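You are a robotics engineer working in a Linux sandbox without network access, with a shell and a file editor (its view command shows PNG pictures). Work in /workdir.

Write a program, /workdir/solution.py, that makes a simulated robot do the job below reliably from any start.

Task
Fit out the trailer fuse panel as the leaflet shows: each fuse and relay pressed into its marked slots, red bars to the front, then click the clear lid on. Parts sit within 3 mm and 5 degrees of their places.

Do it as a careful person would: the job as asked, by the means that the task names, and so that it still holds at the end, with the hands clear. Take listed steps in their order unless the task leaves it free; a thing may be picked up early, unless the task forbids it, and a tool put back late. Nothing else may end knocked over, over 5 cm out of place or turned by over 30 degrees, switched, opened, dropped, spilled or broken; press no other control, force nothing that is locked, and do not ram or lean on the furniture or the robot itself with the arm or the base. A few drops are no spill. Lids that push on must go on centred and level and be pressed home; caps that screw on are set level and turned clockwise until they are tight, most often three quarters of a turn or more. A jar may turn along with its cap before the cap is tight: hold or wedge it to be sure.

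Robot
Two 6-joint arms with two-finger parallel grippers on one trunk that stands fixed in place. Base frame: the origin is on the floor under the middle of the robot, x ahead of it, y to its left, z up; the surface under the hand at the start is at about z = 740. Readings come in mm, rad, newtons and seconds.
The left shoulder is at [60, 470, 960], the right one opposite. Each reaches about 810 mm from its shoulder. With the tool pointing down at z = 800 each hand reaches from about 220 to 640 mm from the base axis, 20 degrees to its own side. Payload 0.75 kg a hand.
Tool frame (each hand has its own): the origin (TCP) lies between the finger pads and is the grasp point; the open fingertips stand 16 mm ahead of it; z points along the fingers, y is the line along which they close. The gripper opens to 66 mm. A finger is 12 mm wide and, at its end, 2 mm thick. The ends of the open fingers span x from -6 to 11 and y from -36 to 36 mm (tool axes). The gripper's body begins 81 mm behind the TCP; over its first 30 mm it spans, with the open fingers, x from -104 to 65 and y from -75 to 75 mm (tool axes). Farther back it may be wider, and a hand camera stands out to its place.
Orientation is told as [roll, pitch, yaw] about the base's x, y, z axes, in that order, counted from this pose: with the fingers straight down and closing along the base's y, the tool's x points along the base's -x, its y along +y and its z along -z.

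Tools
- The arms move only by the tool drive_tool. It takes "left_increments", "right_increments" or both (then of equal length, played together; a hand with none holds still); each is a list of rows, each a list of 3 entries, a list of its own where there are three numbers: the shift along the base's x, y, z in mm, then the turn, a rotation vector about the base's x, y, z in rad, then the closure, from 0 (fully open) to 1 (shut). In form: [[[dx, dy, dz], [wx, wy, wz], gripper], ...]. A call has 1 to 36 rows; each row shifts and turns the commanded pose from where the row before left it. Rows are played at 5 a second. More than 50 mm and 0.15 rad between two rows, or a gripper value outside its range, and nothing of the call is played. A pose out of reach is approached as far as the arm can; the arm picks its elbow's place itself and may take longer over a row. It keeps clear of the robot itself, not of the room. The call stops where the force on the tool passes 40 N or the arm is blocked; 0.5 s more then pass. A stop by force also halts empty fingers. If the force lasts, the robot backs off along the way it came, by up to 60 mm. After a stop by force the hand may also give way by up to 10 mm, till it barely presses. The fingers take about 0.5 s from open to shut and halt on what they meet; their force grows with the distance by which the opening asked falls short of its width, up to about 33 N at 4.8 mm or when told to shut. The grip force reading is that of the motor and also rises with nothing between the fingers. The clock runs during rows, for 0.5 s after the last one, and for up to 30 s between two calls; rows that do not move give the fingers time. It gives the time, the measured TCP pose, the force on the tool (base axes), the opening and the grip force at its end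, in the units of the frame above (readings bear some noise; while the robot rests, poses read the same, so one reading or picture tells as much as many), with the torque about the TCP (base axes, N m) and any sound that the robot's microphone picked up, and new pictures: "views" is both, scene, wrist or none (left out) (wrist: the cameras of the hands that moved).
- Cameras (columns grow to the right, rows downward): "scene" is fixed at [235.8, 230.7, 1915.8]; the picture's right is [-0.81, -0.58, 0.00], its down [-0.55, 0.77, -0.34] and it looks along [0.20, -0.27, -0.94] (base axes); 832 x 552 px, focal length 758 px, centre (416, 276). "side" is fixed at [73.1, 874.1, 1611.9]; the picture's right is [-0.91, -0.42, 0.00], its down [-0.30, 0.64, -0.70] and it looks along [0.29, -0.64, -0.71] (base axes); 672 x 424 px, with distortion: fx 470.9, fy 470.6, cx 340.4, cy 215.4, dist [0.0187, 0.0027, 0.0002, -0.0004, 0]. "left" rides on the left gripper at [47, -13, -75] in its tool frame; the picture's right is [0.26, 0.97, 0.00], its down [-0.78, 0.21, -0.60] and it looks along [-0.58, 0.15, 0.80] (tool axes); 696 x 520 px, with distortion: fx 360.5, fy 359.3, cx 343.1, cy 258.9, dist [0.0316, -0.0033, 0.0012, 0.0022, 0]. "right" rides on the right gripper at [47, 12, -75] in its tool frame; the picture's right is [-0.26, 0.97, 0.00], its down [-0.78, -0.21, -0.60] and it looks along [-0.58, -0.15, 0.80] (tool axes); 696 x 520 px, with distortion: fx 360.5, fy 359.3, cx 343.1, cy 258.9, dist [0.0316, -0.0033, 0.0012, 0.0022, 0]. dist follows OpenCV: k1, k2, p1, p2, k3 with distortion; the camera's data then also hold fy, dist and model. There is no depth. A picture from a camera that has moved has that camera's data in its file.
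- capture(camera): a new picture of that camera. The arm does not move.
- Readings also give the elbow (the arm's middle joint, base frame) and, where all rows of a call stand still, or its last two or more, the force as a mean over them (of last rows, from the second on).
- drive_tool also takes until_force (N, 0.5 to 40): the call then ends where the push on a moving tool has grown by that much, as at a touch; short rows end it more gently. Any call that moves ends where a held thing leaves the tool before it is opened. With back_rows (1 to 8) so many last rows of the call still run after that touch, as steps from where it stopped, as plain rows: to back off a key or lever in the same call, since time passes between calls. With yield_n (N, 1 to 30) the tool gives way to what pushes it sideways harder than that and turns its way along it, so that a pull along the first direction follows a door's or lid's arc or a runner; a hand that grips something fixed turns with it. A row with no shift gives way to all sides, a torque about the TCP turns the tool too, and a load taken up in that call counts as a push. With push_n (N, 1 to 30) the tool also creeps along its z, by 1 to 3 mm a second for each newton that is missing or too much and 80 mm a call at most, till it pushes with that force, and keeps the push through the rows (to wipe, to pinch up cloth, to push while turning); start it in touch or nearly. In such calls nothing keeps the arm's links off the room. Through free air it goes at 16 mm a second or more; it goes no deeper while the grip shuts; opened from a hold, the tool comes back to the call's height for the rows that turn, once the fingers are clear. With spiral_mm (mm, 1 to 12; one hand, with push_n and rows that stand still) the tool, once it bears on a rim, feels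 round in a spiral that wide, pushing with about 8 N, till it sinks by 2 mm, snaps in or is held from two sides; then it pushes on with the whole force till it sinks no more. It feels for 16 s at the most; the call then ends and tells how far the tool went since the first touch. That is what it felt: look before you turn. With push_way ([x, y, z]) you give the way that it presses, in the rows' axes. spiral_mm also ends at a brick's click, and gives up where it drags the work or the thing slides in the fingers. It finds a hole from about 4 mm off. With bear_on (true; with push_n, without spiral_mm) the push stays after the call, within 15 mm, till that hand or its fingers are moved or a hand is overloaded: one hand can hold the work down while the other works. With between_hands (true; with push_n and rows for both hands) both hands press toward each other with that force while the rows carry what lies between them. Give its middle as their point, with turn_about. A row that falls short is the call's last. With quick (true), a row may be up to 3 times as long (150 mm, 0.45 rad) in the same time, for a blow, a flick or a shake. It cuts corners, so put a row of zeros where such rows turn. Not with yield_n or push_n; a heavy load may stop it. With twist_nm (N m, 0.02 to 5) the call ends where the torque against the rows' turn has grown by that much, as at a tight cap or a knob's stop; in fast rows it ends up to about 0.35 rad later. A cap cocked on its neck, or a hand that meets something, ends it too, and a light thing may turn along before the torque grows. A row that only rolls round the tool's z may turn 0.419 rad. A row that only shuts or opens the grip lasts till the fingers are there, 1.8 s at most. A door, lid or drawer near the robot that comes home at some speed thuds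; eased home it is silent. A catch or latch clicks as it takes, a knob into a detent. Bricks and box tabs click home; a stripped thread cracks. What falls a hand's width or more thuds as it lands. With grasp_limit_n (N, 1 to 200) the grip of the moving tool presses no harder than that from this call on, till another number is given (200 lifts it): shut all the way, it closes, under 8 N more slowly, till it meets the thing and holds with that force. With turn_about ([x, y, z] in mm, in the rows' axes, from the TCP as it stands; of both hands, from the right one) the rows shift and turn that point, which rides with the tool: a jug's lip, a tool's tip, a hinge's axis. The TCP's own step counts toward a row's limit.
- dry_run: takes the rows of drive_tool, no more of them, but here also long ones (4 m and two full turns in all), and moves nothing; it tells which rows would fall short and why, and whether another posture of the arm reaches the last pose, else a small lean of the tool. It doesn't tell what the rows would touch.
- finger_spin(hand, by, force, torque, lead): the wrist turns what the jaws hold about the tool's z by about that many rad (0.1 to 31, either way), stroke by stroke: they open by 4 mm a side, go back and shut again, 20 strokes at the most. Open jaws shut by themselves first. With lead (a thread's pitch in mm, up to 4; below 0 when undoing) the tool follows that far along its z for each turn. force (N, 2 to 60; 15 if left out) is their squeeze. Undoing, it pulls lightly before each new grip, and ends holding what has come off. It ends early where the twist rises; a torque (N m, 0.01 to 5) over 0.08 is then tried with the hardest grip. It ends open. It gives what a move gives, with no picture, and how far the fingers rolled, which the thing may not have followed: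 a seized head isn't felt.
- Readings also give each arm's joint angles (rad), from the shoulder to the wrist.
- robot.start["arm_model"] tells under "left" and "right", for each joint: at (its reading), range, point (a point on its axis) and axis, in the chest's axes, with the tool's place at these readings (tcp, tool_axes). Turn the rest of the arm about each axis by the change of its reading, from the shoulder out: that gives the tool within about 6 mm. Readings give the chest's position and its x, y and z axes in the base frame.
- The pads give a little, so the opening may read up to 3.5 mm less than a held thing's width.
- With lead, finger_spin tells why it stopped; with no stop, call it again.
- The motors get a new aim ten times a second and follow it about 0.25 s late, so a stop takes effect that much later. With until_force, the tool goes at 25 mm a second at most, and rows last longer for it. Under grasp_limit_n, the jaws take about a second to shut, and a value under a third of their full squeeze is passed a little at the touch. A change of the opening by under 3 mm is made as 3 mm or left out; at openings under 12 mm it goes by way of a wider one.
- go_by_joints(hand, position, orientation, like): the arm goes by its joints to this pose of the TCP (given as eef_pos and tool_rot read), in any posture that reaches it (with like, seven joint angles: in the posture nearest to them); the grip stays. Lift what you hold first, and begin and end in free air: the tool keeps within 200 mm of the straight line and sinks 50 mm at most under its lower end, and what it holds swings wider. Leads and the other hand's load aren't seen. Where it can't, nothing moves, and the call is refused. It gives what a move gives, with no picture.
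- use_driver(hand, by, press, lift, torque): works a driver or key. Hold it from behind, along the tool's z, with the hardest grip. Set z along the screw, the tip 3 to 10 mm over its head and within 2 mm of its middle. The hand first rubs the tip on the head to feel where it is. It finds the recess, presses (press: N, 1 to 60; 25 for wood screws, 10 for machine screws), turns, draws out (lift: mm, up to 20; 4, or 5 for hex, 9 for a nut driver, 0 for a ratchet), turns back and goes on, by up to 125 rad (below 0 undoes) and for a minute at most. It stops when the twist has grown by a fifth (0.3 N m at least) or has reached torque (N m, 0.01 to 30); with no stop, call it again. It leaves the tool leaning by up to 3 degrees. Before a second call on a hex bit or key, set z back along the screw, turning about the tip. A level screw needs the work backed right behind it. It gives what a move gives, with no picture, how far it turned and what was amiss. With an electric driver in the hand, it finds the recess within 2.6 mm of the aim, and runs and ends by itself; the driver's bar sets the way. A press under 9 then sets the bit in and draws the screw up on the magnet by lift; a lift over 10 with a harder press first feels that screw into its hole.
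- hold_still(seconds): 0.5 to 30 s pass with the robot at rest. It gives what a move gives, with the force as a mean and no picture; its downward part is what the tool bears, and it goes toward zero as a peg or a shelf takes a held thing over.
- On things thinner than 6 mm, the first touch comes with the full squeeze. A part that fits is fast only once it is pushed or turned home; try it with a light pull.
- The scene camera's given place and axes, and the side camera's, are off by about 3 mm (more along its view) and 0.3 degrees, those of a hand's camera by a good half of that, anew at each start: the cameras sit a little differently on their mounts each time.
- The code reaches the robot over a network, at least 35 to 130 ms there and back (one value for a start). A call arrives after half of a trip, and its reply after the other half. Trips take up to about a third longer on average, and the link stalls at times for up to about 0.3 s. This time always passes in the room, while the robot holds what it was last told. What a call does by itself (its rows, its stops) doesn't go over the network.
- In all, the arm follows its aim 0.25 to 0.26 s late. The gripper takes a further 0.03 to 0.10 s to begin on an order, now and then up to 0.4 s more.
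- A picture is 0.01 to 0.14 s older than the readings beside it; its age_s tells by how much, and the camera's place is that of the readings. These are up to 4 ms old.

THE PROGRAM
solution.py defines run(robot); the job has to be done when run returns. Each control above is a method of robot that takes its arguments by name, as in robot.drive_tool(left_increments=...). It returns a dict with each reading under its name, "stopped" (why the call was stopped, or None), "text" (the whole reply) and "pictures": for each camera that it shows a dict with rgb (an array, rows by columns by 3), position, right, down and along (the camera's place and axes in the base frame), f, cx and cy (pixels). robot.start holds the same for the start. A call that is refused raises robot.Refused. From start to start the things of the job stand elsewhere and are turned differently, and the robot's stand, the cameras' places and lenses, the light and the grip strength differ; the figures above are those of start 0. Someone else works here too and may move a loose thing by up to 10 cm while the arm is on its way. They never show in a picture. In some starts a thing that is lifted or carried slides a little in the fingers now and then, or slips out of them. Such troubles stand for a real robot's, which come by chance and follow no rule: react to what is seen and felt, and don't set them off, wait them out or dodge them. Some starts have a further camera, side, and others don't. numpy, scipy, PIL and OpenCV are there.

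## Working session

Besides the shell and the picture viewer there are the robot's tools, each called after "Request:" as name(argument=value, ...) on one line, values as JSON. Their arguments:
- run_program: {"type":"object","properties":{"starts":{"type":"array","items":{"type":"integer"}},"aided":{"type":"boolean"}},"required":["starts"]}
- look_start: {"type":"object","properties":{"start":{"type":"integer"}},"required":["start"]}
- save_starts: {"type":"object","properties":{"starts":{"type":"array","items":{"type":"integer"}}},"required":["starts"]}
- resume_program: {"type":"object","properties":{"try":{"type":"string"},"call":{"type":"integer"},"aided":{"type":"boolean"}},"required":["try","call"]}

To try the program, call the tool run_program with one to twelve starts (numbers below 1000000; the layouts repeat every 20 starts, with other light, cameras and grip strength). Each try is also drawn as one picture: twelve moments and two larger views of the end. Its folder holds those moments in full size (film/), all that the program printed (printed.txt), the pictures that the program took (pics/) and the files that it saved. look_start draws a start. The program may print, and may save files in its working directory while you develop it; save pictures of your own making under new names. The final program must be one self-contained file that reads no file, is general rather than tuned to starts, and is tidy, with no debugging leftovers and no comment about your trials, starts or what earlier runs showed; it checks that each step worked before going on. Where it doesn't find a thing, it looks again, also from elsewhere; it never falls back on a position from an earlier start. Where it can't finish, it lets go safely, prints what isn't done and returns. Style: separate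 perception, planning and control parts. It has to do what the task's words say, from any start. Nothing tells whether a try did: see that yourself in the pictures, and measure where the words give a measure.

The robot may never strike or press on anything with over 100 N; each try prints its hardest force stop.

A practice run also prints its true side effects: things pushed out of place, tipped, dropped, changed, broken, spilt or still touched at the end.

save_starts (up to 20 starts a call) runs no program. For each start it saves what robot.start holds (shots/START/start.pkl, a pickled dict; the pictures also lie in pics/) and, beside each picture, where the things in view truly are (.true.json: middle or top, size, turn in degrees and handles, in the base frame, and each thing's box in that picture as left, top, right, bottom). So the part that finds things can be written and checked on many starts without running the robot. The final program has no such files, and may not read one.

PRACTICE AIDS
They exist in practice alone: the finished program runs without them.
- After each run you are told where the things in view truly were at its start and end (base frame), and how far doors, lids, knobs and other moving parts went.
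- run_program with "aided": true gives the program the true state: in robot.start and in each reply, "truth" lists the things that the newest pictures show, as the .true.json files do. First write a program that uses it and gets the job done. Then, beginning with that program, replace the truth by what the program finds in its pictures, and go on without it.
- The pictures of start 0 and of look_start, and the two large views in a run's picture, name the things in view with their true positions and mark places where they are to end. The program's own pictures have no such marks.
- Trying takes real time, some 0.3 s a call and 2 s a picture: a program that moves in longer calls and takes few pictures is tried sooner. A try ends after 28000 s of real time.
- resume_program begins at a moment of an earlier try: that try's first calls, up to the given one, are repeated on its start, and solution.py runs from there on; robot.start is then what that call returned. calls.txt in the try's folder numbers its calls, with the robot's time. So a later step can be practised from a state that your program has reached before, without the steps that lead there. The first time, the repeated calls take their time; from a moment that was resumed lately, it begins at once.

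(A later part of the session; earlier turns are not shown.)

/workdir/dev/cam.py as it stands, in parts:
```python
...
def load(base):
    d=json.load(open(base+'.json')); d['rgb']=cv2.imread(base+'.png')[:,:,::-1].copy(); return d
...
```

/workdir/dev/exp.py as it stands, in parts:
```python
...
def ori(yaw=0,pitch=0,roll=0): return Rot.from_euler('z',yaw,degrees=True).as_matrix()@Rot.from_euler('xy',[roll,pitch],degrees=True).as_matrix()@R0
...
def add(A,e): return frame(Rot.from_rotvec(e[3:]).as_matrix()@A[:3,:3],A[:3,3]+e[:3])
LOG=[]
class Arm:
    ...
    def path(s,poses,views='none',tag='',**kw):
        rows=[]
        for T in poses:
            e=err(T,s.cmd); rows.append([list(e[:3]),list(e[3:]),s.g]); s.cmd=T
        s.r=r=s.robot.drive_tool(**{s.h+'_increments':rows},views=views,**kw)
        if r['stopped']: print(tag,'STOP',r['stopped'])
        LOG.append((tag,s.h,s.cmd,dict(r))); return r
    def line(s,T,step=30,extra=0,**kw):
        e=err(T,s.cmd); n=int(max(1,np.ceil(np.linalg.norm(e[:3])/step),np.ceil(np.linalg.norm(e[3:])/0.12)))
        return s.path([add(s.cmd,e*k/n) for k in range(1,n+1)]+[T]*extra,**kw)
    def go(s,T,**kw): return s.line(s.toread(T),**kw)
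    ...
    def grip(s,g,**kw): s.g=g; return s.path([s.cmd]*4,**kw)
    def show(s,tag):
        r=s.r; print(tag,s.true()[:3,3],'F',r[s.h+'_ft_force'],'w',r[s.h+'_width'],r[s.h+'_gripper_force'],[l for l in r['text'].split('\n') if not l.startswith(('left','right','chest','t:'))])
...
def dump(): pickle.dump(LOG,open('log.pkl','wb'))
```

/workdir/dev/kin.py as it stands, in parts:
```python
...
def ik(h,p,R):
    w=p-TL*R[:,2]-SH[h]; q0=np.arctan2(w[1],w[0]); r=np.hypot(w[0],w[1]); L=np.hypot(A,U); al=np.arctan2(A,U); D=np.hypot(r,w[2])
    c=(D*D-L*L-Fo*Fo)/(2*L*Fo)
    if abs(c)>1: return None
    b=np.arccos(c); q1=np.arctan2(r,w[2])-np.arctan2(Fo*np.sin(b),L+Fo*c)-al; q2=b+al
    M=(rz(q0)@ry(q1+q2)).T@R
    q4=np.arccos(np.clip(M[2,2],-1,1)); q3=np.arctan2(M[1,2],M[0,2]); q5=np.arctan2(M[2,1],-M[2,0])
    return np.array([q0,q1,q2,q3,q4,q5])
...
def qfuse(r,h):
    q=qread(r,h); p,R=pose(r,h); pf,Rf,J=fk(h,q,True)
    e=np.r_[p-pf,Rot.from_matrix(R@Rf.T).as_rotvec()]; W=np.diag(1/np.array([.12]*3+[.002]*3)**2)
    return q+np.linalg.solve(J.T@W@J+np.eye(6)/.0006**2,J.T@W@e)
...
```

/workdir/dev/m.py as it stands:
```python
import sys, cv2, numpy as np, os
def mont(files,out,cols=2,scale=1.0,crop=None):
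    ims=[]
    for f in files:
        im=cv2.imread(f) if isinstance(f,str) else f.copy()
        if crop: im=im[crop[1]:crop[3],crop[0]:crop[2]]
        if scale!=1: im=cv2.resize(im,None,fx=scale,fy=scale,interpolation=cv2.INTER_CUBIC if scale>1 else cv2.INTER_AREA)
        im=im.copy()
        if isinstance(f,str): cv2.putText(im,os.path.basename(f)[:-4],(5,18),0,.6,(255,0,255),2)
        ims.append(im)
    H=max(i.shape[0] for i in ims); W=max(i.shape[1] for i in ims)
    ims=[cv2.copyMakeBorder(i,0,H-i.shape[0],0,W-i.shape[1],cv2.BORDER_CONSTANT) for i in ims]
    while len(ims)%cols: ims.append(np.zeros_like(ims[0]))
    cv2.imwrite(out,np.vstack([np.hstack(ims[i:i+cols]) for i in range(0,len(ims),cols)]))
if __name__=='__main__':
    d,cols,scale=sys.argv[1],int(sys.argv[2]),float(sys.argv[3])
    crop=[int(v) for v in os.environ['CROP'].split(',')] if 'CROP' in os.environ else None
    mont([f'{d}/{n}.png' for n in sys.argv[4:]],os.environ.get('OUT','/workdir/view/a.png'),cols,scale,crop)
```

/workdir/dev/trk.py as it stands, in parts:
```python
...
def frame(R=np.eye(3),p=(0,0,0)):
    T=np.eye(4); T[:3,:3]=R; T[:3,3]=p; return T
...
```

View /workdir/view/a.png

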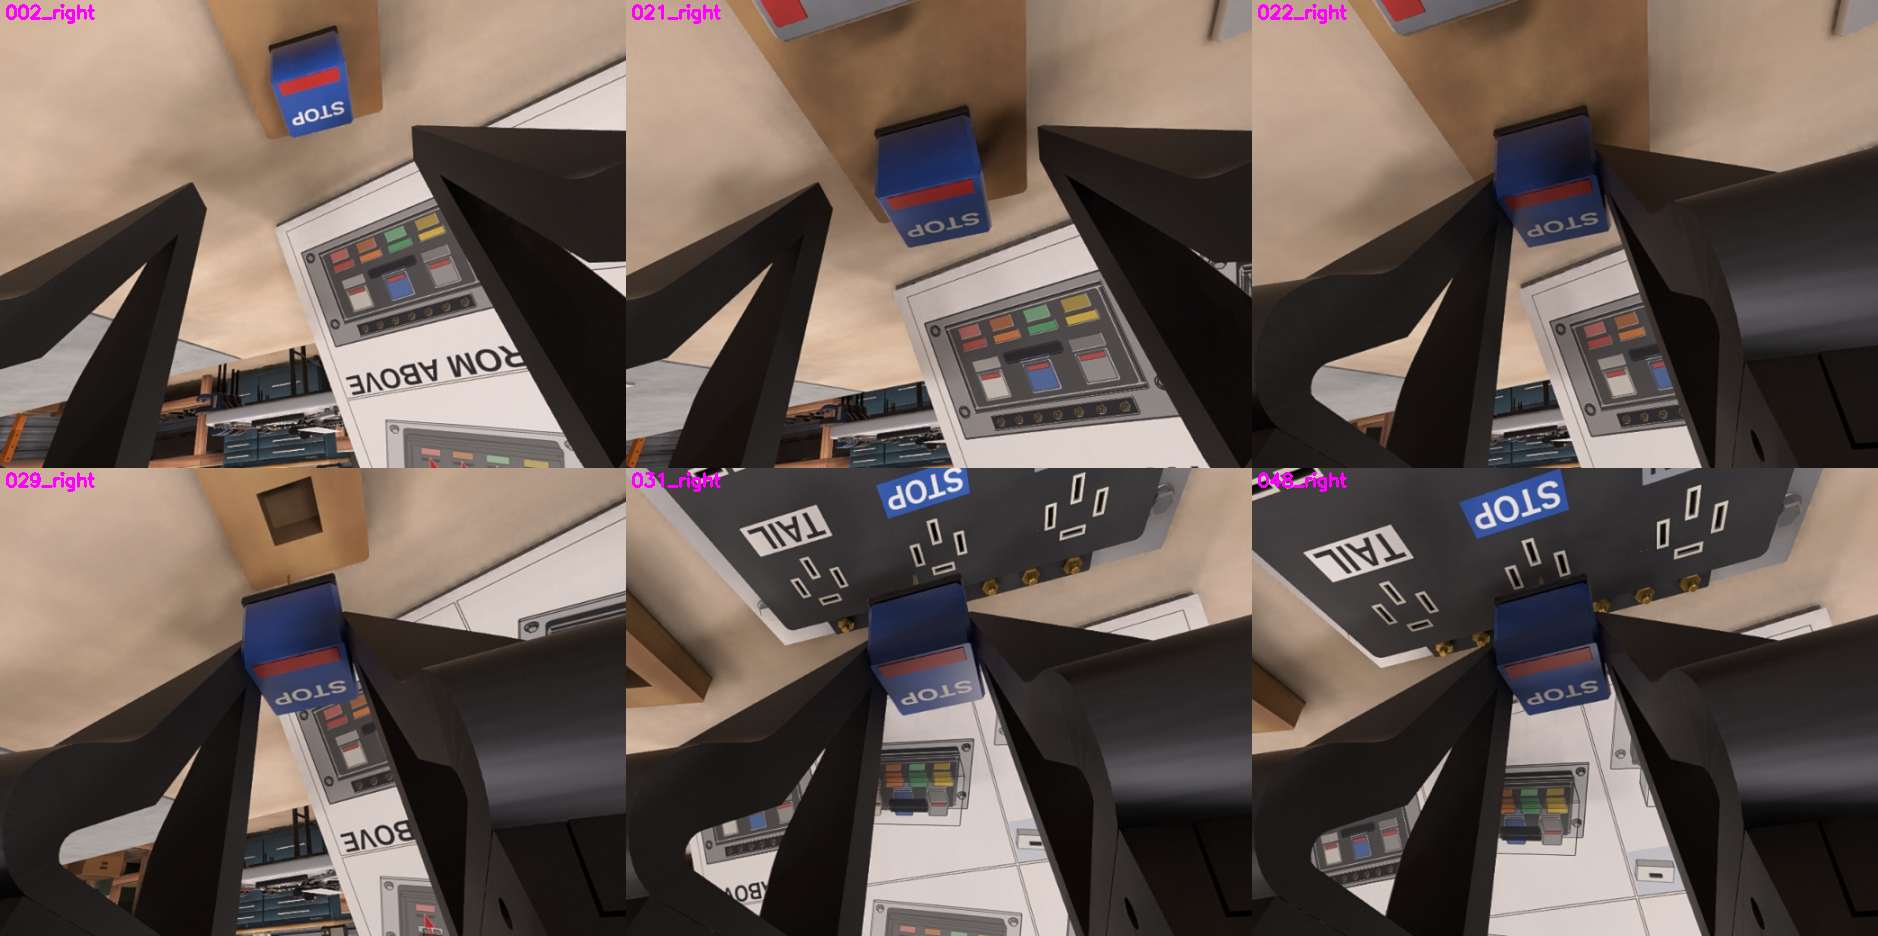

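```bash
cd /workdir; cat > dev/t14.py <<'EOF'
import sys; sys.path.insert(0,'/workdir/dev')
from exp import *
log=[l for l in pickle.load(open(sys.argv[1]+'/log.pkl','rb')) if l[1]==sys.argv[2]]
np.set_printoptions(precision=1)
h=sys.argv[2]
for l in log:
    r=l[3]; q=qfuse(r,h); qc=ik(h,l[2][:3,3],l[2][:3,:3])
    print(l[0].ljust(7),'cmd',qc*1e3,'q-c',(q-qc)*1e3,np.array(r[h+'_eef_pos']),r[h+'_ft_force'])
EOF
python3 dev/t14.py runs/007_start3 right
```

```text
        cmd [ 595.1  504.1 1633.3 -315.5  788.5 1060.7] q-c [ -3.3 -11.7  22.   11.4  -3.4 -18.7] [ 490.8 -231.4  842.6] [-3.7, -2.0, 1.3]
        cmd [ 595.1  589.4 1657.2 -358.4  686.9 1119.6] q-c [ -3.1 -18.9  11.9  12.5  -5.7 -21.4] [ 495.2 -228.7  805.3] [0.5, 1.6, 2.0]
settle  cmd [ 596.9  638.3 1650.7 -384.2  656.2 1155.8] q-c [ -5.  -18.3  19.2  10.   -5.3 -19.8] [ 494.5 -231.2  782.5] [-0.6, -0.8, 0.9]
settle  cmd [ 599.2  638.4 1641.5 -381.8  662.6 1156.6] q-c [ -7.  -15.8  28.2   6.8  -8.7 -18.5] [ 493.8 -231.8  781.2] [-1.7, -2.0, 0.9]
settle  cmd [ 601.   636.2 1631.7 -377.8  668.1 1153.9] q-c [ -6.5 -13.6  32.7  -1.2 -14.3  -8.9] [ 495.4 -229.9  782.8] [-2.5, -2.8, 1.1]
settle  cmd [ 601.6  634.2 1627.7 -374.1  671.4 1149.7] q-c [ -6.5 -11.5  34.8  -4.8 -13.6  -4.6] [ 495.3 -229.8  783.1] [-2.8, -3.0, 0.7]
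settle  cmd [ 601.4  631.8 1626.2 -370.3  669.7 1145. ] q-c [-4.8 -8.8 28.  -6.7 -5.1  0.2] [ 496.6 -228.3  784.9] [-3.6, -2.2, 0.7]
settle  cmd [ 600.1  629.7 1631.2 -367.6  662.5 1139.8] q-c [-3.9 -6.8 21.9  6.3 -8.3 -5.8] [ 496.9 -225.6  785.1] [-0.3, -0.1, -0.2]
settle  cmd [ 598.6  627.9 1637.1 -375.3  662.7 1143.3] q-c [-1.8 -4.7 15.8  8.3 -9.8 -9.2] [ 497.5 -225.4  785.3] [1.4, 1.0, 0.1]
settle  cmd [ 597.   625.8 1643.6 -380.7  663.7 1147.1] q-c [ -0.7  -3.2  11.3   3.5 -10.6 -11.1] [ 497.9 -226.9  785.4] [1.0, 1.3, 0.5]
settle  cmd [ 595.7  624.5 1648.  -377.4  664.8 1148.9] q-c [  0.7  -1.7  15.1  -1.6 -15.6  -7.8] [ 495.8 -228.2  783.2] [2.1, 1.8, 0.3]
settle  cmd [ 594.6  622.2 1645.5 -373.   670.2 1146.1] q-c [  1.8   0.8  18.2  -0.9 -13.8  -5. ] [ 494.2 -229.1  782.5] [1.2, 2.0, -0.3]
settle  cmd [ 593.8  620.3 1640.9 -372.9  672.7 1143.8] q-c [ 2.3  2.1 23.6  2.8 -9.8 -2.6] [ 493.1 -230.   782.3] [0.8, 1.6, -1.5]
settle  cmd [ 592.6  618.9 1635.  -372.4  670.9 1137.9] q-c [ 3.3  3.4 29.8 -1.3 -9.9  3.2] [ 493.5 -230.   782.5] [-0.2, -0.3, -0.7]
settle  cmd [ 591.8  617.7 1629.5 -371.6  669.5 1134.5] q-c [  1.2   4.2  34.4   1.7 -13.2  -3.4] [ 494.8 -230.1  782.8] [-0.6, -0.1, -2.2]
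settle  cmd [ 593.1  616.6 1624.7 -372.5  671.6 1138.3] q-c [ -0.6   5.   30.2   5.7 -10.8 -14.2] [ 497.1 -228.7  785.2] [-1.1, -0.5, -2.4]
        cmd [ 593.1  616.6 1624.7 -372.5  671.6 1138.3] q-c [ -1.    4.7  29.7   7.3 -11.  -14.3] [ 497.3 -228.6  785.4] [-0.8, -0.6, -1.7]
        cmd [ 593.1  616.6 1624.7 -372.5  671.6 1138.3] q-c [ -1.2   4.2  28.6   4.4 -13.4  -7.3] [ 498.2 -228.4  786.2] [-0.7, -0.6, 0.4]
        cmd [ 593.1  606.4 1623.3 -367.2  682.4 1131.6] q-c [ -1.3  11.8  29.6   0.4 -14.6  -4.4] [ 497.5 -229.4  787.2] [-0.2, 0.1, -1.1]
        cmd [ 593.1  596.4 1621.6 -362.1  693.4 1124.9] q-c [ -1.4  11.1  28.    1.1 -11.1  -3.9] [ 497.7 -229.5  792.8] [-0.6, 0.3, -3.6]
        cmd [ 593.1  586.5 1619.6 -357.2  704.6 1118.4] q-c [ -1.2  10.3  29.    1.2 -11.8  -4.3] [ 497.7 -229.3  797.9] [0.0, -0.5, -2.8]
        cmd [ 593.1  576.8 1617.3 -352.3  715.8 1112. ] q-c [ -1.2  12.6  26.5   1.4 -10.8  -3.9] [ 498.1 -229.1  802.4] [0.4, 0.5, -3.5]
        cmd [ 593.1  567.2 1614.7 -347.6  727.2 1105.8] q-c [ -1.3  12.1  27.2   1.5 -10.4  -0.8] [ 498.1 -229.2  807.3] [-0.5, -0.2, -3.8]
        cmd [ 593.1  496.7 1584.3 -314.1  822.8 1058.9] q-c [ -1.9  11.5  27.1   1.8 -10.6  -2.9] [ 499.3 -228.8  847.2] [-0.7, -0.6, -2.7]
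        cmd [ 894.9  854.   979.8 -262.  1097.4 1018.3] q-c [ -1.2 -26.9  71.5  -3.1 -38.3  11.7] [464.8 -39.3 838.6] [-4.9, -5.5, -0.5]
settle  cmd [ 895.7  915.2  944.  -268.3 1071.  1028.7] q-c [ -2.3 -21.5  57.7   3.  -24.    1.3] [469.5 -33.3 815.8] [-4.2, -5.2, 0.0]
settle  cmd [ 896.4  916.3  946.3 -271.8 1062.  1035.2] q-c [ -2.9 -14.3  41.5   6.6 -13.1  -5.1] [471.  -31.4 815.3] [-4.5, -5.9, 1.0]
settle  cmd [ 897.3  909.9  961.2 -276.8 1050.5 1042.6] q-c [ -3.6  -7.6  26.4   2.6 -14.   -7.6] [473.5 -30.  816. ] [1.4, 2.6, -0.4]
settle  cmd [ 898.1  902.6  977.9 -275.2 1047.2 1047.2] q-c [ -3.6  -0.3  35.6  -2.5 -22.9  -3.2] [470.1 -33.7 808.1] [4.3, 4.7, -0.7]
settle  cmd [ 898.8  895.3  968.7 -272.1 1060.4 1044.7] q-c [ -4.4   6.4  47.6  -3.6 -23.   -0.5] [468.  -36.5 807.2] [-0.8, -0.6, -2.4]
settle  cmd [ 899.4  891.   952.1 -269.4 1066.8 1039.8] q-c [ -3.9  10.3  32.6   0.7 -10.3   4.3] [470.3 -31.5 816.6] [-0.8, -2.3, -1.8]
settle  cmd [ 898.8  885.9  969.  -272.2 1049.  1037.4] q-c [-1.8 15.2 16.8  3.2 -9.2  2.8] [471.3 -28.2 817. ] [4.7, 6.3, -2.0]
settle  cmd [ 896.9  879.7  987.5 -274.7 1042.2 1037.3] q-c [  0.   10.4  30.9   5.7 -20.8   2.7] [468.3 -31.3 813.6] [4.6, 6.3, -2.3]
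settle  cmd [ 895.   882.2  978.2 -276.6 1051.3 1036.9] q-c [  2.    7.2  39.4   4.6 -16.4   3.2] [467.6 -33.5 814. ] [-0.9, -2.1, -2.1]
settle  cmd [ 893.3  887.2  966.  -276.4 1053.7 1035.7] q-c [  3.5   2.2  42.    4.3 -17.3   1.5] [469.4 -31.6 817. ] [0.3, 0.4, -1.7]
settle  cmd [ 891.7  890.8  966.1 -276.6 1050.4 1037.4] q-c [  2.4  -1.9  41.6   4.8 -19.2  -0.4] [471.  -31.8 817.5] [-1.5, -1.3, -0.2]
settle  cmd [ 892.4  894.8  966.8 -277.9 1050.2 1040.7] q-c [  1.5  -5.7  40.3   1.9 -20.6  -3.6] [472.  -31.8 817.8] [-1.3, -2.1, -0.4]
settle  cmd [ 893.3  898.7  967.8 -276.1 1051.9 1044.3] q-c [  0.8  -9.9  35.9  -1.8 -12.5  -7.2] [471.8 -32.7 818.8] [-5.3, -5.4, -0.3]
settle  cmd [ 894.2  903.1  972.  -273.3 1045.3 1048.1] q-c [ -0.2 -13.7  31.1  -0.8 -15.7  -4. ] [472.4 -30.7 819. ] [-2.1, -0.7, 0.7]
        cmd [ 894.2  903.1  972.  -273.3 1045.3 1048.1] q-c [ -0.1 -13.4  31.    2.2 -16.1  -4.1] [472.  -30.3 818.7] [-0.3, 0.5, 0.6]
```

```bash
cd /workdir; cat > solution.py <<'EOF'
import sys
sys.path.insert(0,'/workdir/dev')
from exp import *
def run(robot):
    try: main(robot)
    finally: dump()
def main(robot):
    R=Arm(robot,'right'); L=Arm(robot,'left')
    L.go(frame(ori(-30,0),[300,400,1000]))
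    def hold(t):
        R.r=robot.hold_still(seconds=t); LOG.append(('hold%g'%t,'right',R.cmd,dict(R.r)))
    A=frame(ori(-13,-20),[503,-225,850]); B=frame(ori(0,-20),[474,-30,843])
    R.line(A,tag='A'); R.line(B,tag='B')
    for t in (.5,.5,1,2,4): hold(t)
    for k in range(6): R.path([R.cmd],tag='z1')
    for k in range(3): R.path([R.cmd]*10,tag='z10')
    R.line(A,tag='A'); R.line(B,tag='B')
    for k in range(14): R.path([R.cmd],tag='z1')
    R.line(A,tag='A'); R.line(B,tag='Bextra',extra=12)
    for k in range(3): R.path([R.cmd],tag='z1')
    for k in range(14): R.path([add(R.cmd,[0,0,.02*(-1)**k,0,0,0])],tag='tiny')
    R.line(A,tag='A'); R.line(B,tag='Bslow',step=6)
    for k in range(3): R.path([R.cmd],tag='z1')
    for k in range(16):
        R.path([add(R.cmd,[0,0,-1,0,0,0])],tag='dn'); 
    for k in range(8):
        R.path([add(R.cmd,[0,0,-1,0,0,0])],tag='dn'); hold(2)
EOF
```

```text
(no output)
```

Request:
run_program(starts=[3])

```text
start 3: the program ran to its end; ended at 116 s after 89 calls; force stops 0; side effects: none; picture: runs/008_start3/film.png
truly, at the start (base frame, mm): plug-in relay middle [440.0, -211.0, 767.0], turned -13.0 degrees; plug-in relay middle [503.0, -225.0, 767.0], turned -103.0 degrees; plug-in relay middle [378.0, -197.0, 767.0], turned 167.0 degrees; maxi fuse middle [466.0, 222.0, 765.0], turned -61.0 degrees; maxi fuse middle [385.0, 178.0, 765.0], turned -61.0 degrees; maxi fuse middle [507.0, 244.0, 765.0], turned -61.0 degrees; maxi fuse middle [426.0, 200.0, 765.0], turned -61.0 degrees; clear panel lid middle [297.0, 2.0, 770.0], turned -99.0 degrees; wooden fuse block middle [446.0, 211.0, 750.0], turned -61.0 degrees; banded short socket middle [360.0, 385.0, 759.0], turned -61.0 degrees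; wooden relay block middle [440.0, -211.0, 750.0], turned -103.0 degrees; banded short socket middle [435.0, 380.0, 759.0], turned -77.0 degrees; banded deep socket middle [520.0, 380.0, 778.0], turned -109.0 degrees; banded short socket middle [370.0, 450.0, 759.0], turned -135.0 degrees; banded short socket middle [445.0, 445.0, 759.0], turned -93.0 degrees; fuse panel leaflet middle [682.0, -89.0, 873.0], turned -83.0 degrees
truly, at the end (base frame, mm): plug-in relay middle [440.0, -211.0, 767.0], turned -13.0 degrees; plug-in relay middle [503.0, -225.0, 767.0], turned -103.0 degrees; plug-in relay middle [378.0, -197.0, 767.0], turned 167.0 degrees; maxi fuse middle [466.0, 222.0, 765.0], turned -61.0 degrees; maxi fuse middle [385.0, 178.0, 765.0], turned -61.0 degrees; maxi fuse middle [507.0, 244.0, 765.0], turned -61.0 degrees; maxi fuse middle [426.0, 200.0, 765.0], turned -61.0 degrees; clear panel lid middle [297.0, 2.0, 770.0], turned -99.0 degrees; wooden relay block middle [440.0, -211.0, 750.0], turned -103.0 degrees; fuse panel leaflet middle [682.0, -89.0, 873.0], turned -83.0 degrees; wooden fuse block middle [446.0, 211.0, 750.0], turned -61.0 degrees; banded short socket middle [360.0, 385.0, 759.0], turned -61.0 degrees; banded short socket middle [370.0, 450.0, 759.0], turned -135.0 degrees; banded short socket middle [435.0, 380.0, 759.0], turned -77.0 degrees; banded short socket middle [445.0, 445.0, 759.0], turned -93.0 degrees; banded deep socket middle [520.0, 380.0, 778.0], turned -109.0 degrees
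```

```bash
cd /workdir; python3 dev/t14.py runs/008_start3 right | cut -c1-8,57-
```

```text
A       q-c [ -5.9 -12.2  21.1  14.7  -2.9 -26.1] [ 498.6 -229.   849.1] [-3.7, -2.3, 1.1]
B       q-c [ -6.3 -32.   75.1   1.9 -40.    0.8] [470.4 -38.4 838.5] [-5.5, -5.6, 0.4]
hold0.5 q-c [ -6.3 -30.4  71.5   1.8 -38.4  -0.1] [470.8 -38.  838.7] [-5.2, -5.8, -0.2]
hold0.5 q-c [ -6.3 -29.9  70.2   1.9 -38.   -0.2] [470.9 -37.9 838.8] [-5.6, -5.4, -0.4]
hold1   q-c [ -5.8 -29.5  69.5   1.9 -37.9  -0.1] [470.7 -37.6 838.9] [-3.1, -5.3, 0.5]
hold2   q-c [ -5.9 -28.9  68.    2.  -37.8  -0.2] [470.9 -37.4 839. ] [-3.5, -5.0, 0.6]
hold4   q-c [ -5.8 -27.9  66.3   2.  -37.9  -0.2] [471.1 -37.1 839. ] [-3.4, -3.2, 0.5]
z1      q-c [ -5.8 -27.4  65.1   2.1 -37.3  -0.2] [471.1 -37.  839.1] [-2.5, -3.5, 0.6]
z1      q-c [ -5.8 -27.4  65.1   2.1 -37.3  -0.2] [471.1 -37.  839.1] [-2.7, -2.6, 0.4]
z1      q-c [ -5.8 -27.3  64.9   2.  -37.6  -0.2] [471.2 -36.9 839.1] [-3.4, -3.0, 0.8]
z1      q-c [ -5.8 -27.3  64.9   2.  -37.6  -0.2] [471.2 -36.9 839.1] [-2.9, -3.0, 0.8]
z1      q-c [ -5.8 -27.2  64.9   2.  -37.6  -0.2] [471.2 -36.9 839. ] [-2.8, -2.4, 1.1]
z1      q-c [ -5.7 -27.1  64.8   2.1 -37.7  -0.2] [471.2 -36.8 839. ] [-2.4, -2.3, 0.5]
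z10     q-c [ -5.7 -26.5  63.5   2.1 -37.4  -0.2] [471.3 -36.7 839. ] [-2.3, -2.2, 1.0]
z10     q-c [ -6.1 -26.2  63.2   3.8 -37.4  -0.3] [471.3 -36.7 838.9] [-2.8, -2.1, 0.3]
z10     q-c [ -6.1 -26.   63.1   3.9 -37.5  -2.1] [471.3 -36.6 838.8] [-1.2, -2.3, 0.2]
A       q-c [-11.8   3.2  23.8  11.8 -19.8 -17.1] [ 500.3 -230.9  841.4] [5.0, 2.9, -1.8]
B       q-c [ -7.3 -21.6  58.6   4.2 -34.3  -2.2] [471.8 -37.1 837.5] [-5.2, -5.4, 1.0]
z1      q-c [ -7.3 -18.7  53.    4.1 -30.8  -2.2] [472.3 -36.7 837.5] [-4.3, -6.8, -0.4]
z1      q-c [ -7.2 -18.6  52.9   4.1 -31.   -2.2] [472.3 -36.6 837.5] [-4.3, -5.0, 0.4]
z1      q-c [ -7.2 -18.3  52.    4.2 -30.1  -2.2] [472.2 -36.7 837.6] [-4.6, -5.4, 0.2]
z1      q-c [ -7.1 -18.3  51.9   4.3 -30.2  -2.2] [472.2 -36.6 837.6] [-4.1, -5.4, 0.4]
z1      q-c [ -7.1 -17.8  51.1   4.1 -30.2  -2.2] [472.3 -36.5 837.7] [-4.7, -4.4, -0.1]
z1      q-c [ -7.1 -17.8  51.    4.2 -30.3  -2.2] [472.3 -36.4 837.7] [-3.2, -4.7, 0.8]
z1      q-c [ -7.2 -17.2  49.8   4.2 -29.9  -2.3] [472.4 -36.4 837.7] [-4.0, -4.7, 1.3]
z1      q-c [ -7.1 -17.1  49.7   4.2 -30.   -2.2] [472.4 -36.3 837.7] [-3.4, -4.0, 1.2]
z1      q-c [ -7.  -17.2  49.6   4.3 -30.1  -2.2] [472.4 -36.2 837.8] [-3.6, -4.8, 1.0]
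z1      q-c [ -7.1 -17.2  49.5   4.2 -30.2  -2.3] [472.5 -36.2 837.8] [-2.5, -4.6, 0.2]
z1      q-c [ -7.2 -16.7  48.8   4.2 -30.9  -2.3] [472.8 -35.9 837.7] [-2.7, -3.9, 0.3]
z1      q-c [ -7.2 -16.2  47.8   4.3 -30.3  -2.3] [472.8 -35.9 837.7] [-2.6, -2.8, 1.2]
z1      q-c [ -7.2 -16.1  47.5   4.2 -30.5  -2.3] [472.9 -35.8 837.7] [-2.3, -3.7, 0.0]
z1      q-c [ -7.2 -15.5  47.    4.1 -30.5  -2.3] [472.9 -35.8 837.6] [-2.7, -3.6, -0.6]
A       q-c [-2.9  6.9 15.4  4.7 -9.2 -5.2] [ 499.4 -227.9  842. ] [3.3, 2.1, -1.5]
Bextra  q-c [ -3.5 -11.   44.4   1.8 -30.7   4.7] [471.9 -34.3 835.8] [-4.4, -6.1, 0.0]
z1      q-c [ -3.4 -10.6  43.7   1.7 -30.6   4.7] [471.9 -34.2 835.9] [-4.7, -4.9, 0.5]
z1      q-c [ -3.5 -10.5  43.6   1.7 -30.8   4.7] [472.  -34.2 835.9] [-4.4, -4.9, 0.5]
z1      q-c [ -3.4  -9.8  42.1   1.8 -29.7   4.7] [472.  -34.1 835.9] [-4.4, -4.7, 0.2]
tiny    q-c [ -3.4  -9.9  41.9   1.8 -29.9   4.7] [472.1 -34.  836. ] [-4.5, -3.9, 1.0]
tiny    q-c [ -3.3  -9.8  41.8   1.8 -29.9   4.7] [472.1 -33.9 836. ] [-3.4, -5.0, 1.2]
tiny    q-c [ -3.3  -9.8  41.8   1.8 -30.    4.7] [472.1 -33.9 836. ] [-3.7, -4.3, -0.1]
tiny    q-c [ -3.4  -9.2  40.5   1.9 -29.6   4.7] [472.2 -33.8 836. ] [-2.4, -4.2, 0.4]
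tiny    q-c [ -3.4  -9.2  40.5   1.9 -29.6   4.7] [472.2 -33.8 836. ] [-3.6, -4.2, 0.1]
tiny    q-c [ -3.3  -9.3  40.3   1.9 -29.6   4.7] [472.2 -33.7 836.1] [-2.7, -3.7, 0.3]
tiny    q-c [ -3.4  -9.2  40.3   1.8 -29.8   4.7] [472.3 -33.7 836.1] [-3.2, -3.0, 0.1]
tiny    q-c [ -3.3  -8.7  39.6   1.8 -29.7   4.7] [472.3 -33.6 836.1] [-2.8, -3.8, 0.9]
tiny    q-c [ -3.3  -8.7  39.6   1.8 -29.7   4.7] [472.3 -33.6 836.1] [-2.7, -3.2, 0.4]
tiny    q-c [ -3.3  -8.4  39.    1.9 -29.4   2.8] [472.3 -33.6 836.1] [-3.3, -2.6, 0.4]
tiny    q-c [ -3.2  -8.3  38.9   1.9 -29.6   2.9] [472.3 -33.5 836.1] [-2.2, -2.3, 1.1]
tiny    q-c [ -3.3  -8.3  38.8   1.9 -29.6   2.8] [472.4 -33.5 836.1] [-2.3, -3.1, 0.2]
tiny    q-c [ -3.3  -8.3  38.8   1.9 -29.7   2.8] [472.4 -33.5 836.1] [-2.7, -3.5, 0.1]
tiny    q-c [ -3.3  -8.1  38.7   1.9 -29.8   2.8] [472.4 -33.4 836. ] [-2.3, -2.6, 0.9]
A       q-c [-2.8  4.4 17.2 11.7 -9.1 -7.2] [ 498.4 -227.4  842.5] [4.0, 3.0, -1.9]
Bslow   q-c [ -3.8 -23.3  52.7  -0.  -21.2   9.7] [470.9 -36.7 840.2] [-4.2, -5.5, -0.4]
z1      q-c [ -3.6 -22.2  50.8   0.1 -20.7   9.7] [470.9 -36.5 840.2] [-4.9, -6.5, 0.3]
z1      q-c [ -3.6 -22.2  50.6   0.  -20.9   9.7] [471.  -36.4 840.3] [-4.2, -5.1, 1.1]
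z1      q-c [ -3.6 -22.2  50.5   0.1 -21.    9.7] [471.  -36.3 840.3] [-5.3, -5.2, -0.6]
dn      q-c [ -3.1 -20.4  48.3   0.4 -17.9   8.9] [470.6 -36.5 838.9] [-4.8, -6.3, 1.0]
dn      q-c [ -3.1 -21.5  46.9   0.6 -16.1   8.2] [470.7 -36.3 838.9] [-2.4, -3.9, 0.7]
dn      q-c [ -3.1 -22.   46.1   1.  -15.9   7.4] [470.8 -36.1 838.4] [-2.6, -4.3, 0.9]
dn      q-c [ -2.9 -21.9  45.    1.5 -20.4   6.7] [471.2 -35.  837.9] [-0.4, -1.4, 1.2]
dn      q-c [ -2.7 -22.9  44.2   1.8 -23.1   5.9] [471.5 -34.2 837.8] [1.0, 2.2, 1.3]
dn      q-c [ -3.  -22.3  43.1   2.  -21.    5. ] [471.6 -34.5 836.8] [-2.3, -3.4, 1.5]
dn      q-c [ -3.  -23.3  42.1   2.4 -18.9   4.3] [471.6 -34.5 836.6] [-1.5, -2.9, 2.0]
dn      q-c [ -2.7 -22.9  40.7   2.8 -19.9   3.5] [471.7 -33.9 835.8] [-0.1, 0.2, 2.1]
dn      q-c [ -2.9 -22.6  41.4   3.1 -18.2   2.8] [471.5 -34.3 834.3] [-1.8, -1.7, 1.0]
dn      q-c [ -2.9 -19.3  40.    3.4 -18.    2.1] [471.4 -34.4 831.9] [-1.6, -2.3, 0.6]
dn      q-c [ -2.9 -20.2  39.    3.7 -16.    1.3] [471.4 -34.4 831.6] [-2.8, -2.9, 1.2]
dn      q-c [ -3.  -19.6  37.4   4.2 -17.    0.6] [471.6 -34.  830.8] [-1.9, -2.5, 1.1]
dn      q-c [ -2.8 -20.6  36.5   4.7 -18.   -0.2] [471.8 -33.4 830.7] [-0.4, 0.3, 1.1]
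dn      q-c [ -3.  -21.8  36.    5.  -19.5  -0.9] [472.1 -33.  830.6] [1.9, 1.6, 0.7]
dn      q-c [ -2.7 -21.6  36.    5.3 -18.2  -1.8] [471.9 -33.  829.4] [-0.1, -0.7, 0.7]
dn      q-c [ -2.9 -22.6  34.9   5.5 -17.5  -2.5] [472.2 -32.8 829.3] [1.3, 0.7, 1.7]
dn      q-c [ -3.1 -23.2  36.1   4.8 -18.9  -1.4] [472.3 -33.  828.5] [1.4, 0.7, 1.9]
hold2   q-c [ -2.7 -21.6  36.2   4.8 -18.7  -1.3] [471.9 -33.1 827.5] [0.4, -0.6, 0.8]
dn      q-c [ -2.7 -22.8  35.6   5.2 -18.3  -2.1] [472.  -32.9 827.4] [0.6, 0.9, 1.4]
hold2   q-c [ -2.9 -21.9  36.5   5.2 -18.9  -2. ] [472.  -33.1 826.5] [0.1, -0.3, 1.1]
dn      q-c [ -2.9 -23.8  41.2   5.5 -23.9  -2.8] [471.8 -33.  825.3] [0.4, 1.3, 0.9]
hold2   q-c [ -2.6 -22.4  42.5   3.7 -23.8  -0.9] [471.5 -33.5 824.1] [1.0, 1.1, 0.8]
dn      q-c [ -2.6 -23.7  42.    4.  -22.4  -1.6] [471.5 -33.5 824. ] [1.3, 1.0, 1.7]
hold2   q-c [ -2.5 -23.   42.6   4.2 -22.3  -1.6] [471.2 -33.7 823.3] [-0.3, -0.2, 2.1]
dn      q-c [ -2.6 -24.5  43.2   4.4 -24.8  -1.4] [471.6 -33.2 823.1] [1.8, 0.1, 1.1]
hold2   q-c [ -2.8 -24.3  45.2   4.3 -26.   -1.4] [471.3 -33.7 822.5] [1.0, 0.4, 1.3]
dn      q-c [ -2.9 -25.4  44.6   4.6 -23.9  -2.1] [471.3 -33.8 822.3] [0.5, 0.7, 1.6]
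hold2   q-c [ -2.5 -25.   46.1   4.8 -24.4  -2. ] [470.9 -33.8 821.5] [0.3, 0.8, 1.4]
dn      q-c [ -2.1 -25.6  45.7   3.3 -25.5  -0.8] [471.2 -33.4 821.1] [1.0, 2.2, 1.1]
hold2   q-c [ -2.1 -24.8  46.7   3.4 -25.8  -0.8] [471.  -33.6 820.2] [1.2, 0.4, 1.3]
dn      q-c [ -2.1 -25.6  45.7   3.6 -25.4   0.3] [471.1 -33.4 820.1] [-0.1, 0.7, 2.5]
hold2   q-c [ -2.3 -25.5  48.1   3.5 -27.    0.3] [470.9 -33.8 819.3] [0.1, 1.0, 1.0]
```

```bash
cd /workdir; tail -3 runs/007_start3/calls.txt | cut -c1-200; cat > solution.py <<'EOF'
import sys
sys.path.insert(0,'/workdir/dev')
from exp import *
def run(robot):
    try: main(robot)
    finally: dump()
def main(robot):
    R=Arm(robot,'right',np.array([10,25,-36,-42,19,-7])*1e-3)
    def st(tag):
        R.show(tag); print('   ',[(t['centre'],t['yaw'],t['tilt'],t['foot_top_z']) for t in R.r.get('truth',[]) if 'plug' in t['name'] and t['centre'][1]>-100])
    for k in range(4):
        R.line(add(R.cmd,[0,0,-4,0,0,0]),step=2,until_force=4,views='wrist'); st('down')
        if R.r['stopped']: break
    R.path([R.cmd]*5,push_n=20,spiral_mm=5,push_way=[0,0,-1],views='both'); st('spiral')
    R.path([R.cmd]*3,views='wrist'); st('after')
    R.path([R.cmd]*10,push_n=28,push_way=[0,0,-1],views='wrist'); st('push')
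    R.grip(.3,views='wrist'); st('open')
    R.line(add(R.cmd,[0,0,40,0,0,0]),views='both'); st('up')
EOF
```

```text
39 39.1 s drive_tool
40 40.0 s drive_tool
41 40.8 s drive_tool
```

Request:
resume_program(try="runs/007_start3", call=41, aided=true)

```text
start 3: the program ran to its end; ended at 66 s after 9 calls; force stops 0; side effects: none; picture: runs/009_start3/film.png
truly, at the start (base frame, mm): plug-in relay middle [440.0, -211.0, 767.0], turned -13.0 degrees; plug-in relay middle [503.0, -225.0, 767.0], turned -103.0 degrees; plug-in relay middle [378.0, -197.0, 767.0], turned 167.0 degrees; maxi fuse middle [466.0, 222.0, 765.0], turned -61.0 degrees; maxi fuse middle [385.0, 178.0, 765.0], turned -61.0 degrees; maxi fuse middle [507.0, 244.0, 765.0], turned -61.0 degrees; maxi fuse middle [426.0, 200.0, 765.0], turned -61.0 degrees; clear panel lid middle [297.0, 2.0, 770.0], turned -99.0 degrees; wooden fuse block middle [446.0, 211.0, 750.0], turned -61.0 degrees; banded short socket middle [360.0, 385.0, 759.0], turned -61.0 degrees; wooden relay block middle [440.0, -211.0, 750.0], turned -103.0 degrees; banded short socket middle [435.0, 380.0, 759.0], turned -77.0 degrees; banded deep socket middle [520.0, 380.0, 778.0], turned -109.0 degrees; banded short socket middle [370.0, 450.0, 759.0], turned -135.0 degrees; banded short socket middle [445.0, 445.0, 759.0], turned -93.0 degrees; fuse panel leaflet middle [682.0, -89.0, 873.0], turned -83.0 degrees
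truly, at the end (base frame, mm): plug-in relay middle [440.0, -211.0, 767.0], turned -13.0 degrees; plug-in relay middle [484.0, -37.0, 788.0], turned -80.0 degrees; plug-in relay middle [378.0, -197.0, 767.0], turned 167.0 degrees; maxi fuse middle [466.0, 222.0, 765.0], turned -61.0 degrees; maxi fuse middle [385.0, 178.0, 765.0], turned -61.0 degrees; maxi fuse middle [507.0, 244.0, 765.0], turned -61.0 degrees; maxi fuse middle [426.0, 200.0, 765.0], turned -61.0 degrees; clear panel lid middle [297.0, 2.0, 770.0], turned -99.0 degrees; wooden relay block middle [440.0, -211.0, 750.0], turned -103.0 degrees; fuse panel leaflet middle [682.0, -89.0, 873.0], turned -83.0 degrees; banded short socket middle [360.0, 385.0, 759.0], turned -61.0 degrees; banded short socket middle [370.0, 450.0, 759.0], turned -135.0 degrees; wooden fuse block middle [446.0, 211.0, 750.0], turned -61.0 degrees; banded short socket middle [435.0, 380.0, 759.0], turned -77.0 degrees; banded short socket middle [445.0, 445.0, 759.0], turned -93.0 degrees; banded deep socket middle [520.0, 380.0, 778.0], turned -109.0 degrees
down [475.83 -27.12 814.85] F [1.1, 0.3, 0.5] w 26.4 32.6 []
    [([477.0, -27.0, 798.0], -90.0, 1, [779.0, 817.0])]
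down [475.42 -27.09 811.67] F [1.1, 0.8, 1.8] w 26.4 33.5 []
    [([477.0, -27.0, 795.0], -90.0, 1, [776.0, 814.0])]
down [475.37 -27.49 807.69] F [0.2, 0.4, 1.0] w 26.4 33.1 []
    [([477.0, -27.0, 791.0], -90.0, 1, [772.0, 810.0])]
down [476.04 -27.48 804.96] F [0.1, 1.0, 3.2] w 26.4 32.9 []
    [([477.0, -27.0, 789.0], -90.0, 1, [770.0, 808.0])]
spiral [476.85 -38.03 805.15] F [3.6, 6.5, 8.1] w 26.4 32.8 ['the right tool went since the first touch: [-0.2, -11.4, 0.0]']
    [([478.0, -38.0, 789.0], -89.0, 2, [770.0, 808.0])]
after [476.83 -38.16 805.14] F [3.4, 6.1, 8.0] w 26.4 33.0 []
    [([478.0, -38.0, 789.0], -89.0, 2, [770.0, 808.0])]
push [481.44 -34.51 804.31] F [-8.8, -7.4, 28.2] w 26.4 33.1 []
    [([483.0, -34.0, 789.0], -89.0, 3, [769.0, 808.0])]
open [478.4  -36.97 786.53] F [-3.0, -1.6, 17.6] w 46.5 0.3 []
    [([483.0, -34.0, 789.0], -89.0, 0, [770.0, 807.0])]
up [470.71 -47.53 786.5 ] F [3.9, 4.8, -1.7] w 46.5 0.0 []
    [([484.0, -37.0, 789.0], -80.0, 0, [770.0, 807.0])]
```

```bash
cd /workdir; cd runs/009_start3; ls pics | grep png | tr '\n' ' '; python3 ../../dev/m.py pics 3 0.9 $(ls pics | grep 'right.png' | sed 's/.png//' | tail -6); cd ../..; python3 dev/t14.py runs/009_start3 right | cut -c1-8,57-
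```

```text
049_right.png 049_scene.png 050_right.png 051_right.png 052_right.png 053_right.png 054_right.png 054_scene.png 055_right.png 056_right.png 057_right.png 059_right.png 059_scene.png         q-c [ 0.3 -2.7 -1.6  0.9 -0.2 -2.3] [472.2 -29.4 816.8] [1.1, 0.3, 0.5]
        q-c [ 0.3 -6.3  2.5  2.3 -2.2 -4.9] [471.8 -29.4 813.7] [1.1, 0.8, 1.8]
        q-c [-0.2 -5.7  0.5  3.7  1.8 -6.5] [471.8 -29.8 809.7] [0.2, 0.4, 1.0]
        q-c [-0.1 -6.9 -0.9  0.1  3.1 -2.3] [472.4 -29.9 807. ] [0.1, 1.0, 3.2]
        q-c [-13.9 -61.8 112.1 -13.9 -87.4   1.8] [473.  -41.  807.2] [3.6, 6.5, 8.1]
        q-c [-13.7 -62.  112.8 -14.9 -87.5   1.8] [473.  -41.1 807.2] [3.4, 6.1, 8.0]
        q-c [ -13.2  -58.4  116.8  -36.  -124.7   22.7] [477.8 -37.6 806.3] [-8.8, -7.4, 28.2]
        q-c [ -12.9  -30.2  120.6  -34.8 -135.1   25.8] [474.7 -40.1 788.7] [-3.0, -1.6, 17.6]
        q-c [ -16.1   18.5  153.2  -21.7 -150.7   33.8] [466.8 -50.3 788.6] [3.9, 4.8, -1.7]
```

View /workdir/view/a.png

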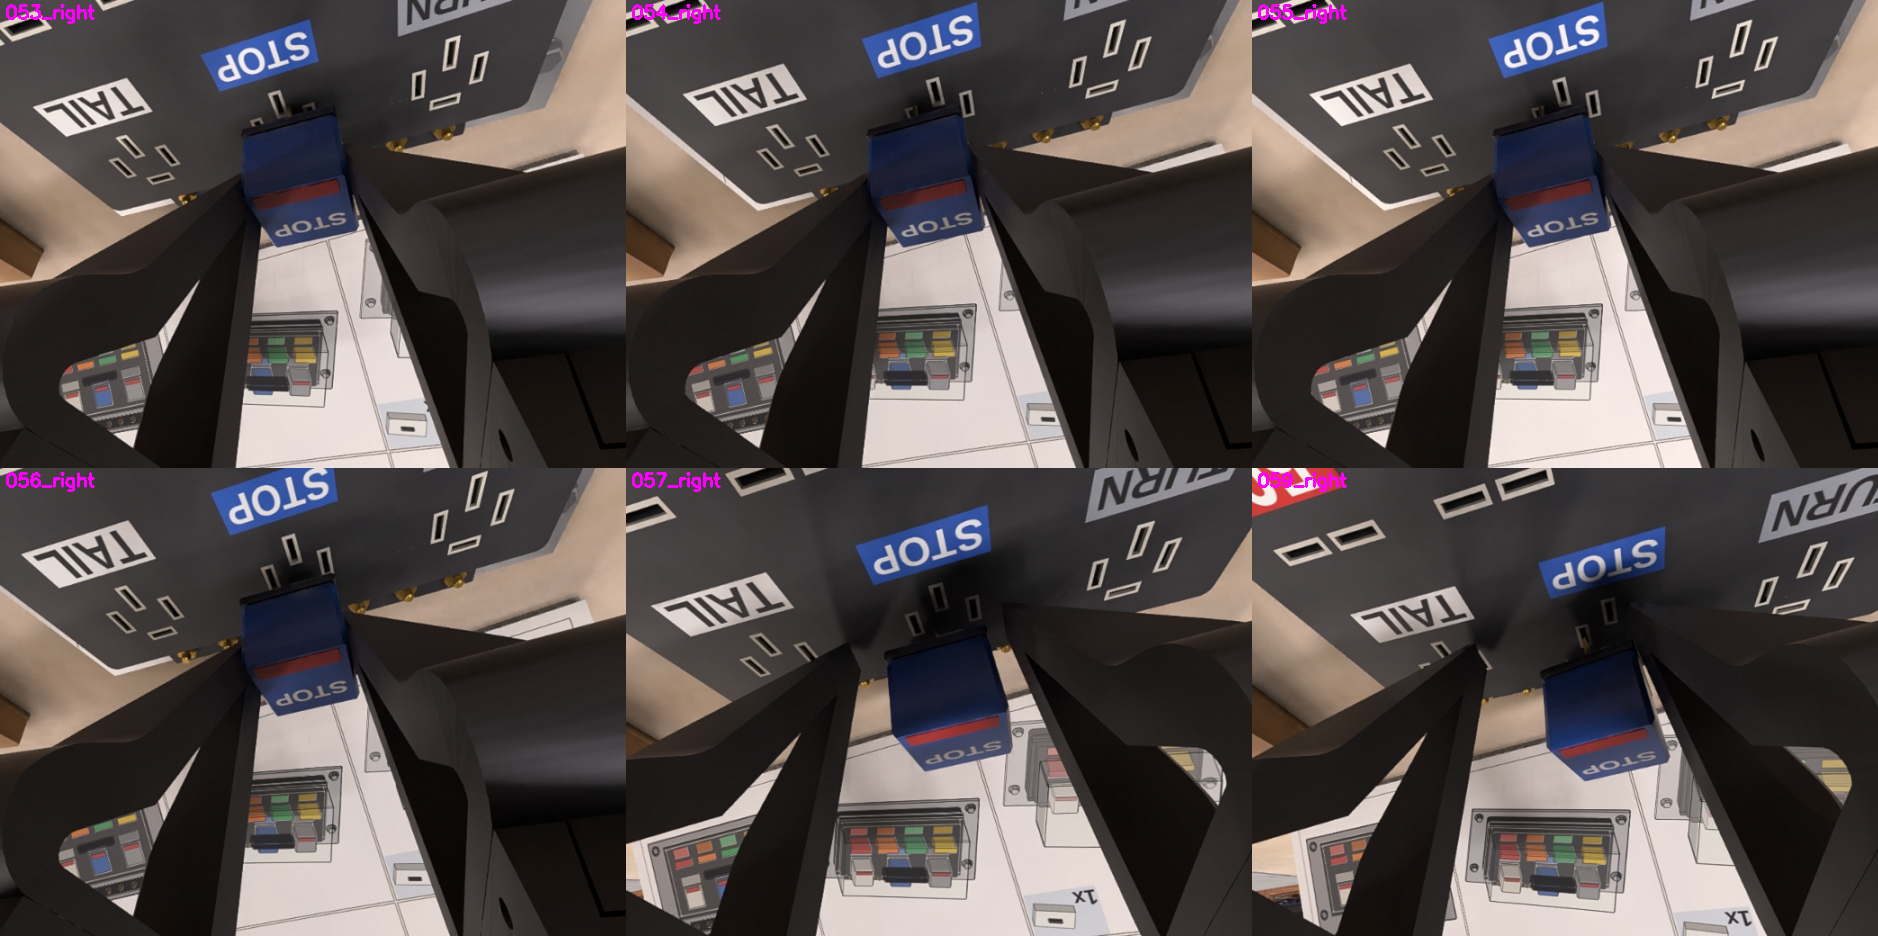

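```bash
cd /workdir; python3 - <<'EOF'
import sys; sys.path.insert(0,'dev')
from m import mont
import cv2,numpy as np
def g(f,c,s=4,gam=.6):
    im=cv2.imread(f)[c[1]:c[3],c[0]:c[2]]; im=((im/255.)**gam*255).astype(np.uint8); return cv2.resize(im,None,fx=s,fy=s,interpolation=cv2.INTER_CUBIC)
mont([g('runs/007_start3/pics/021_right.png',(260,100,420,290)),g('runs/007_start3/pics/031_right.png',(255,100,415,290)),g('runs/009_start3/pics/059_right.png',(300,165,460,355)),g('runs/003_start3/pics/019_right.png',(270,60,430,250)),g('runs/003_start3/pics/021_right.png',(275,90,435,280)),g('runs/003_start3/pics/018_right.png',(270,60,430,250))],'view/a.png',3)
EOF
```

```text
(no output)
```

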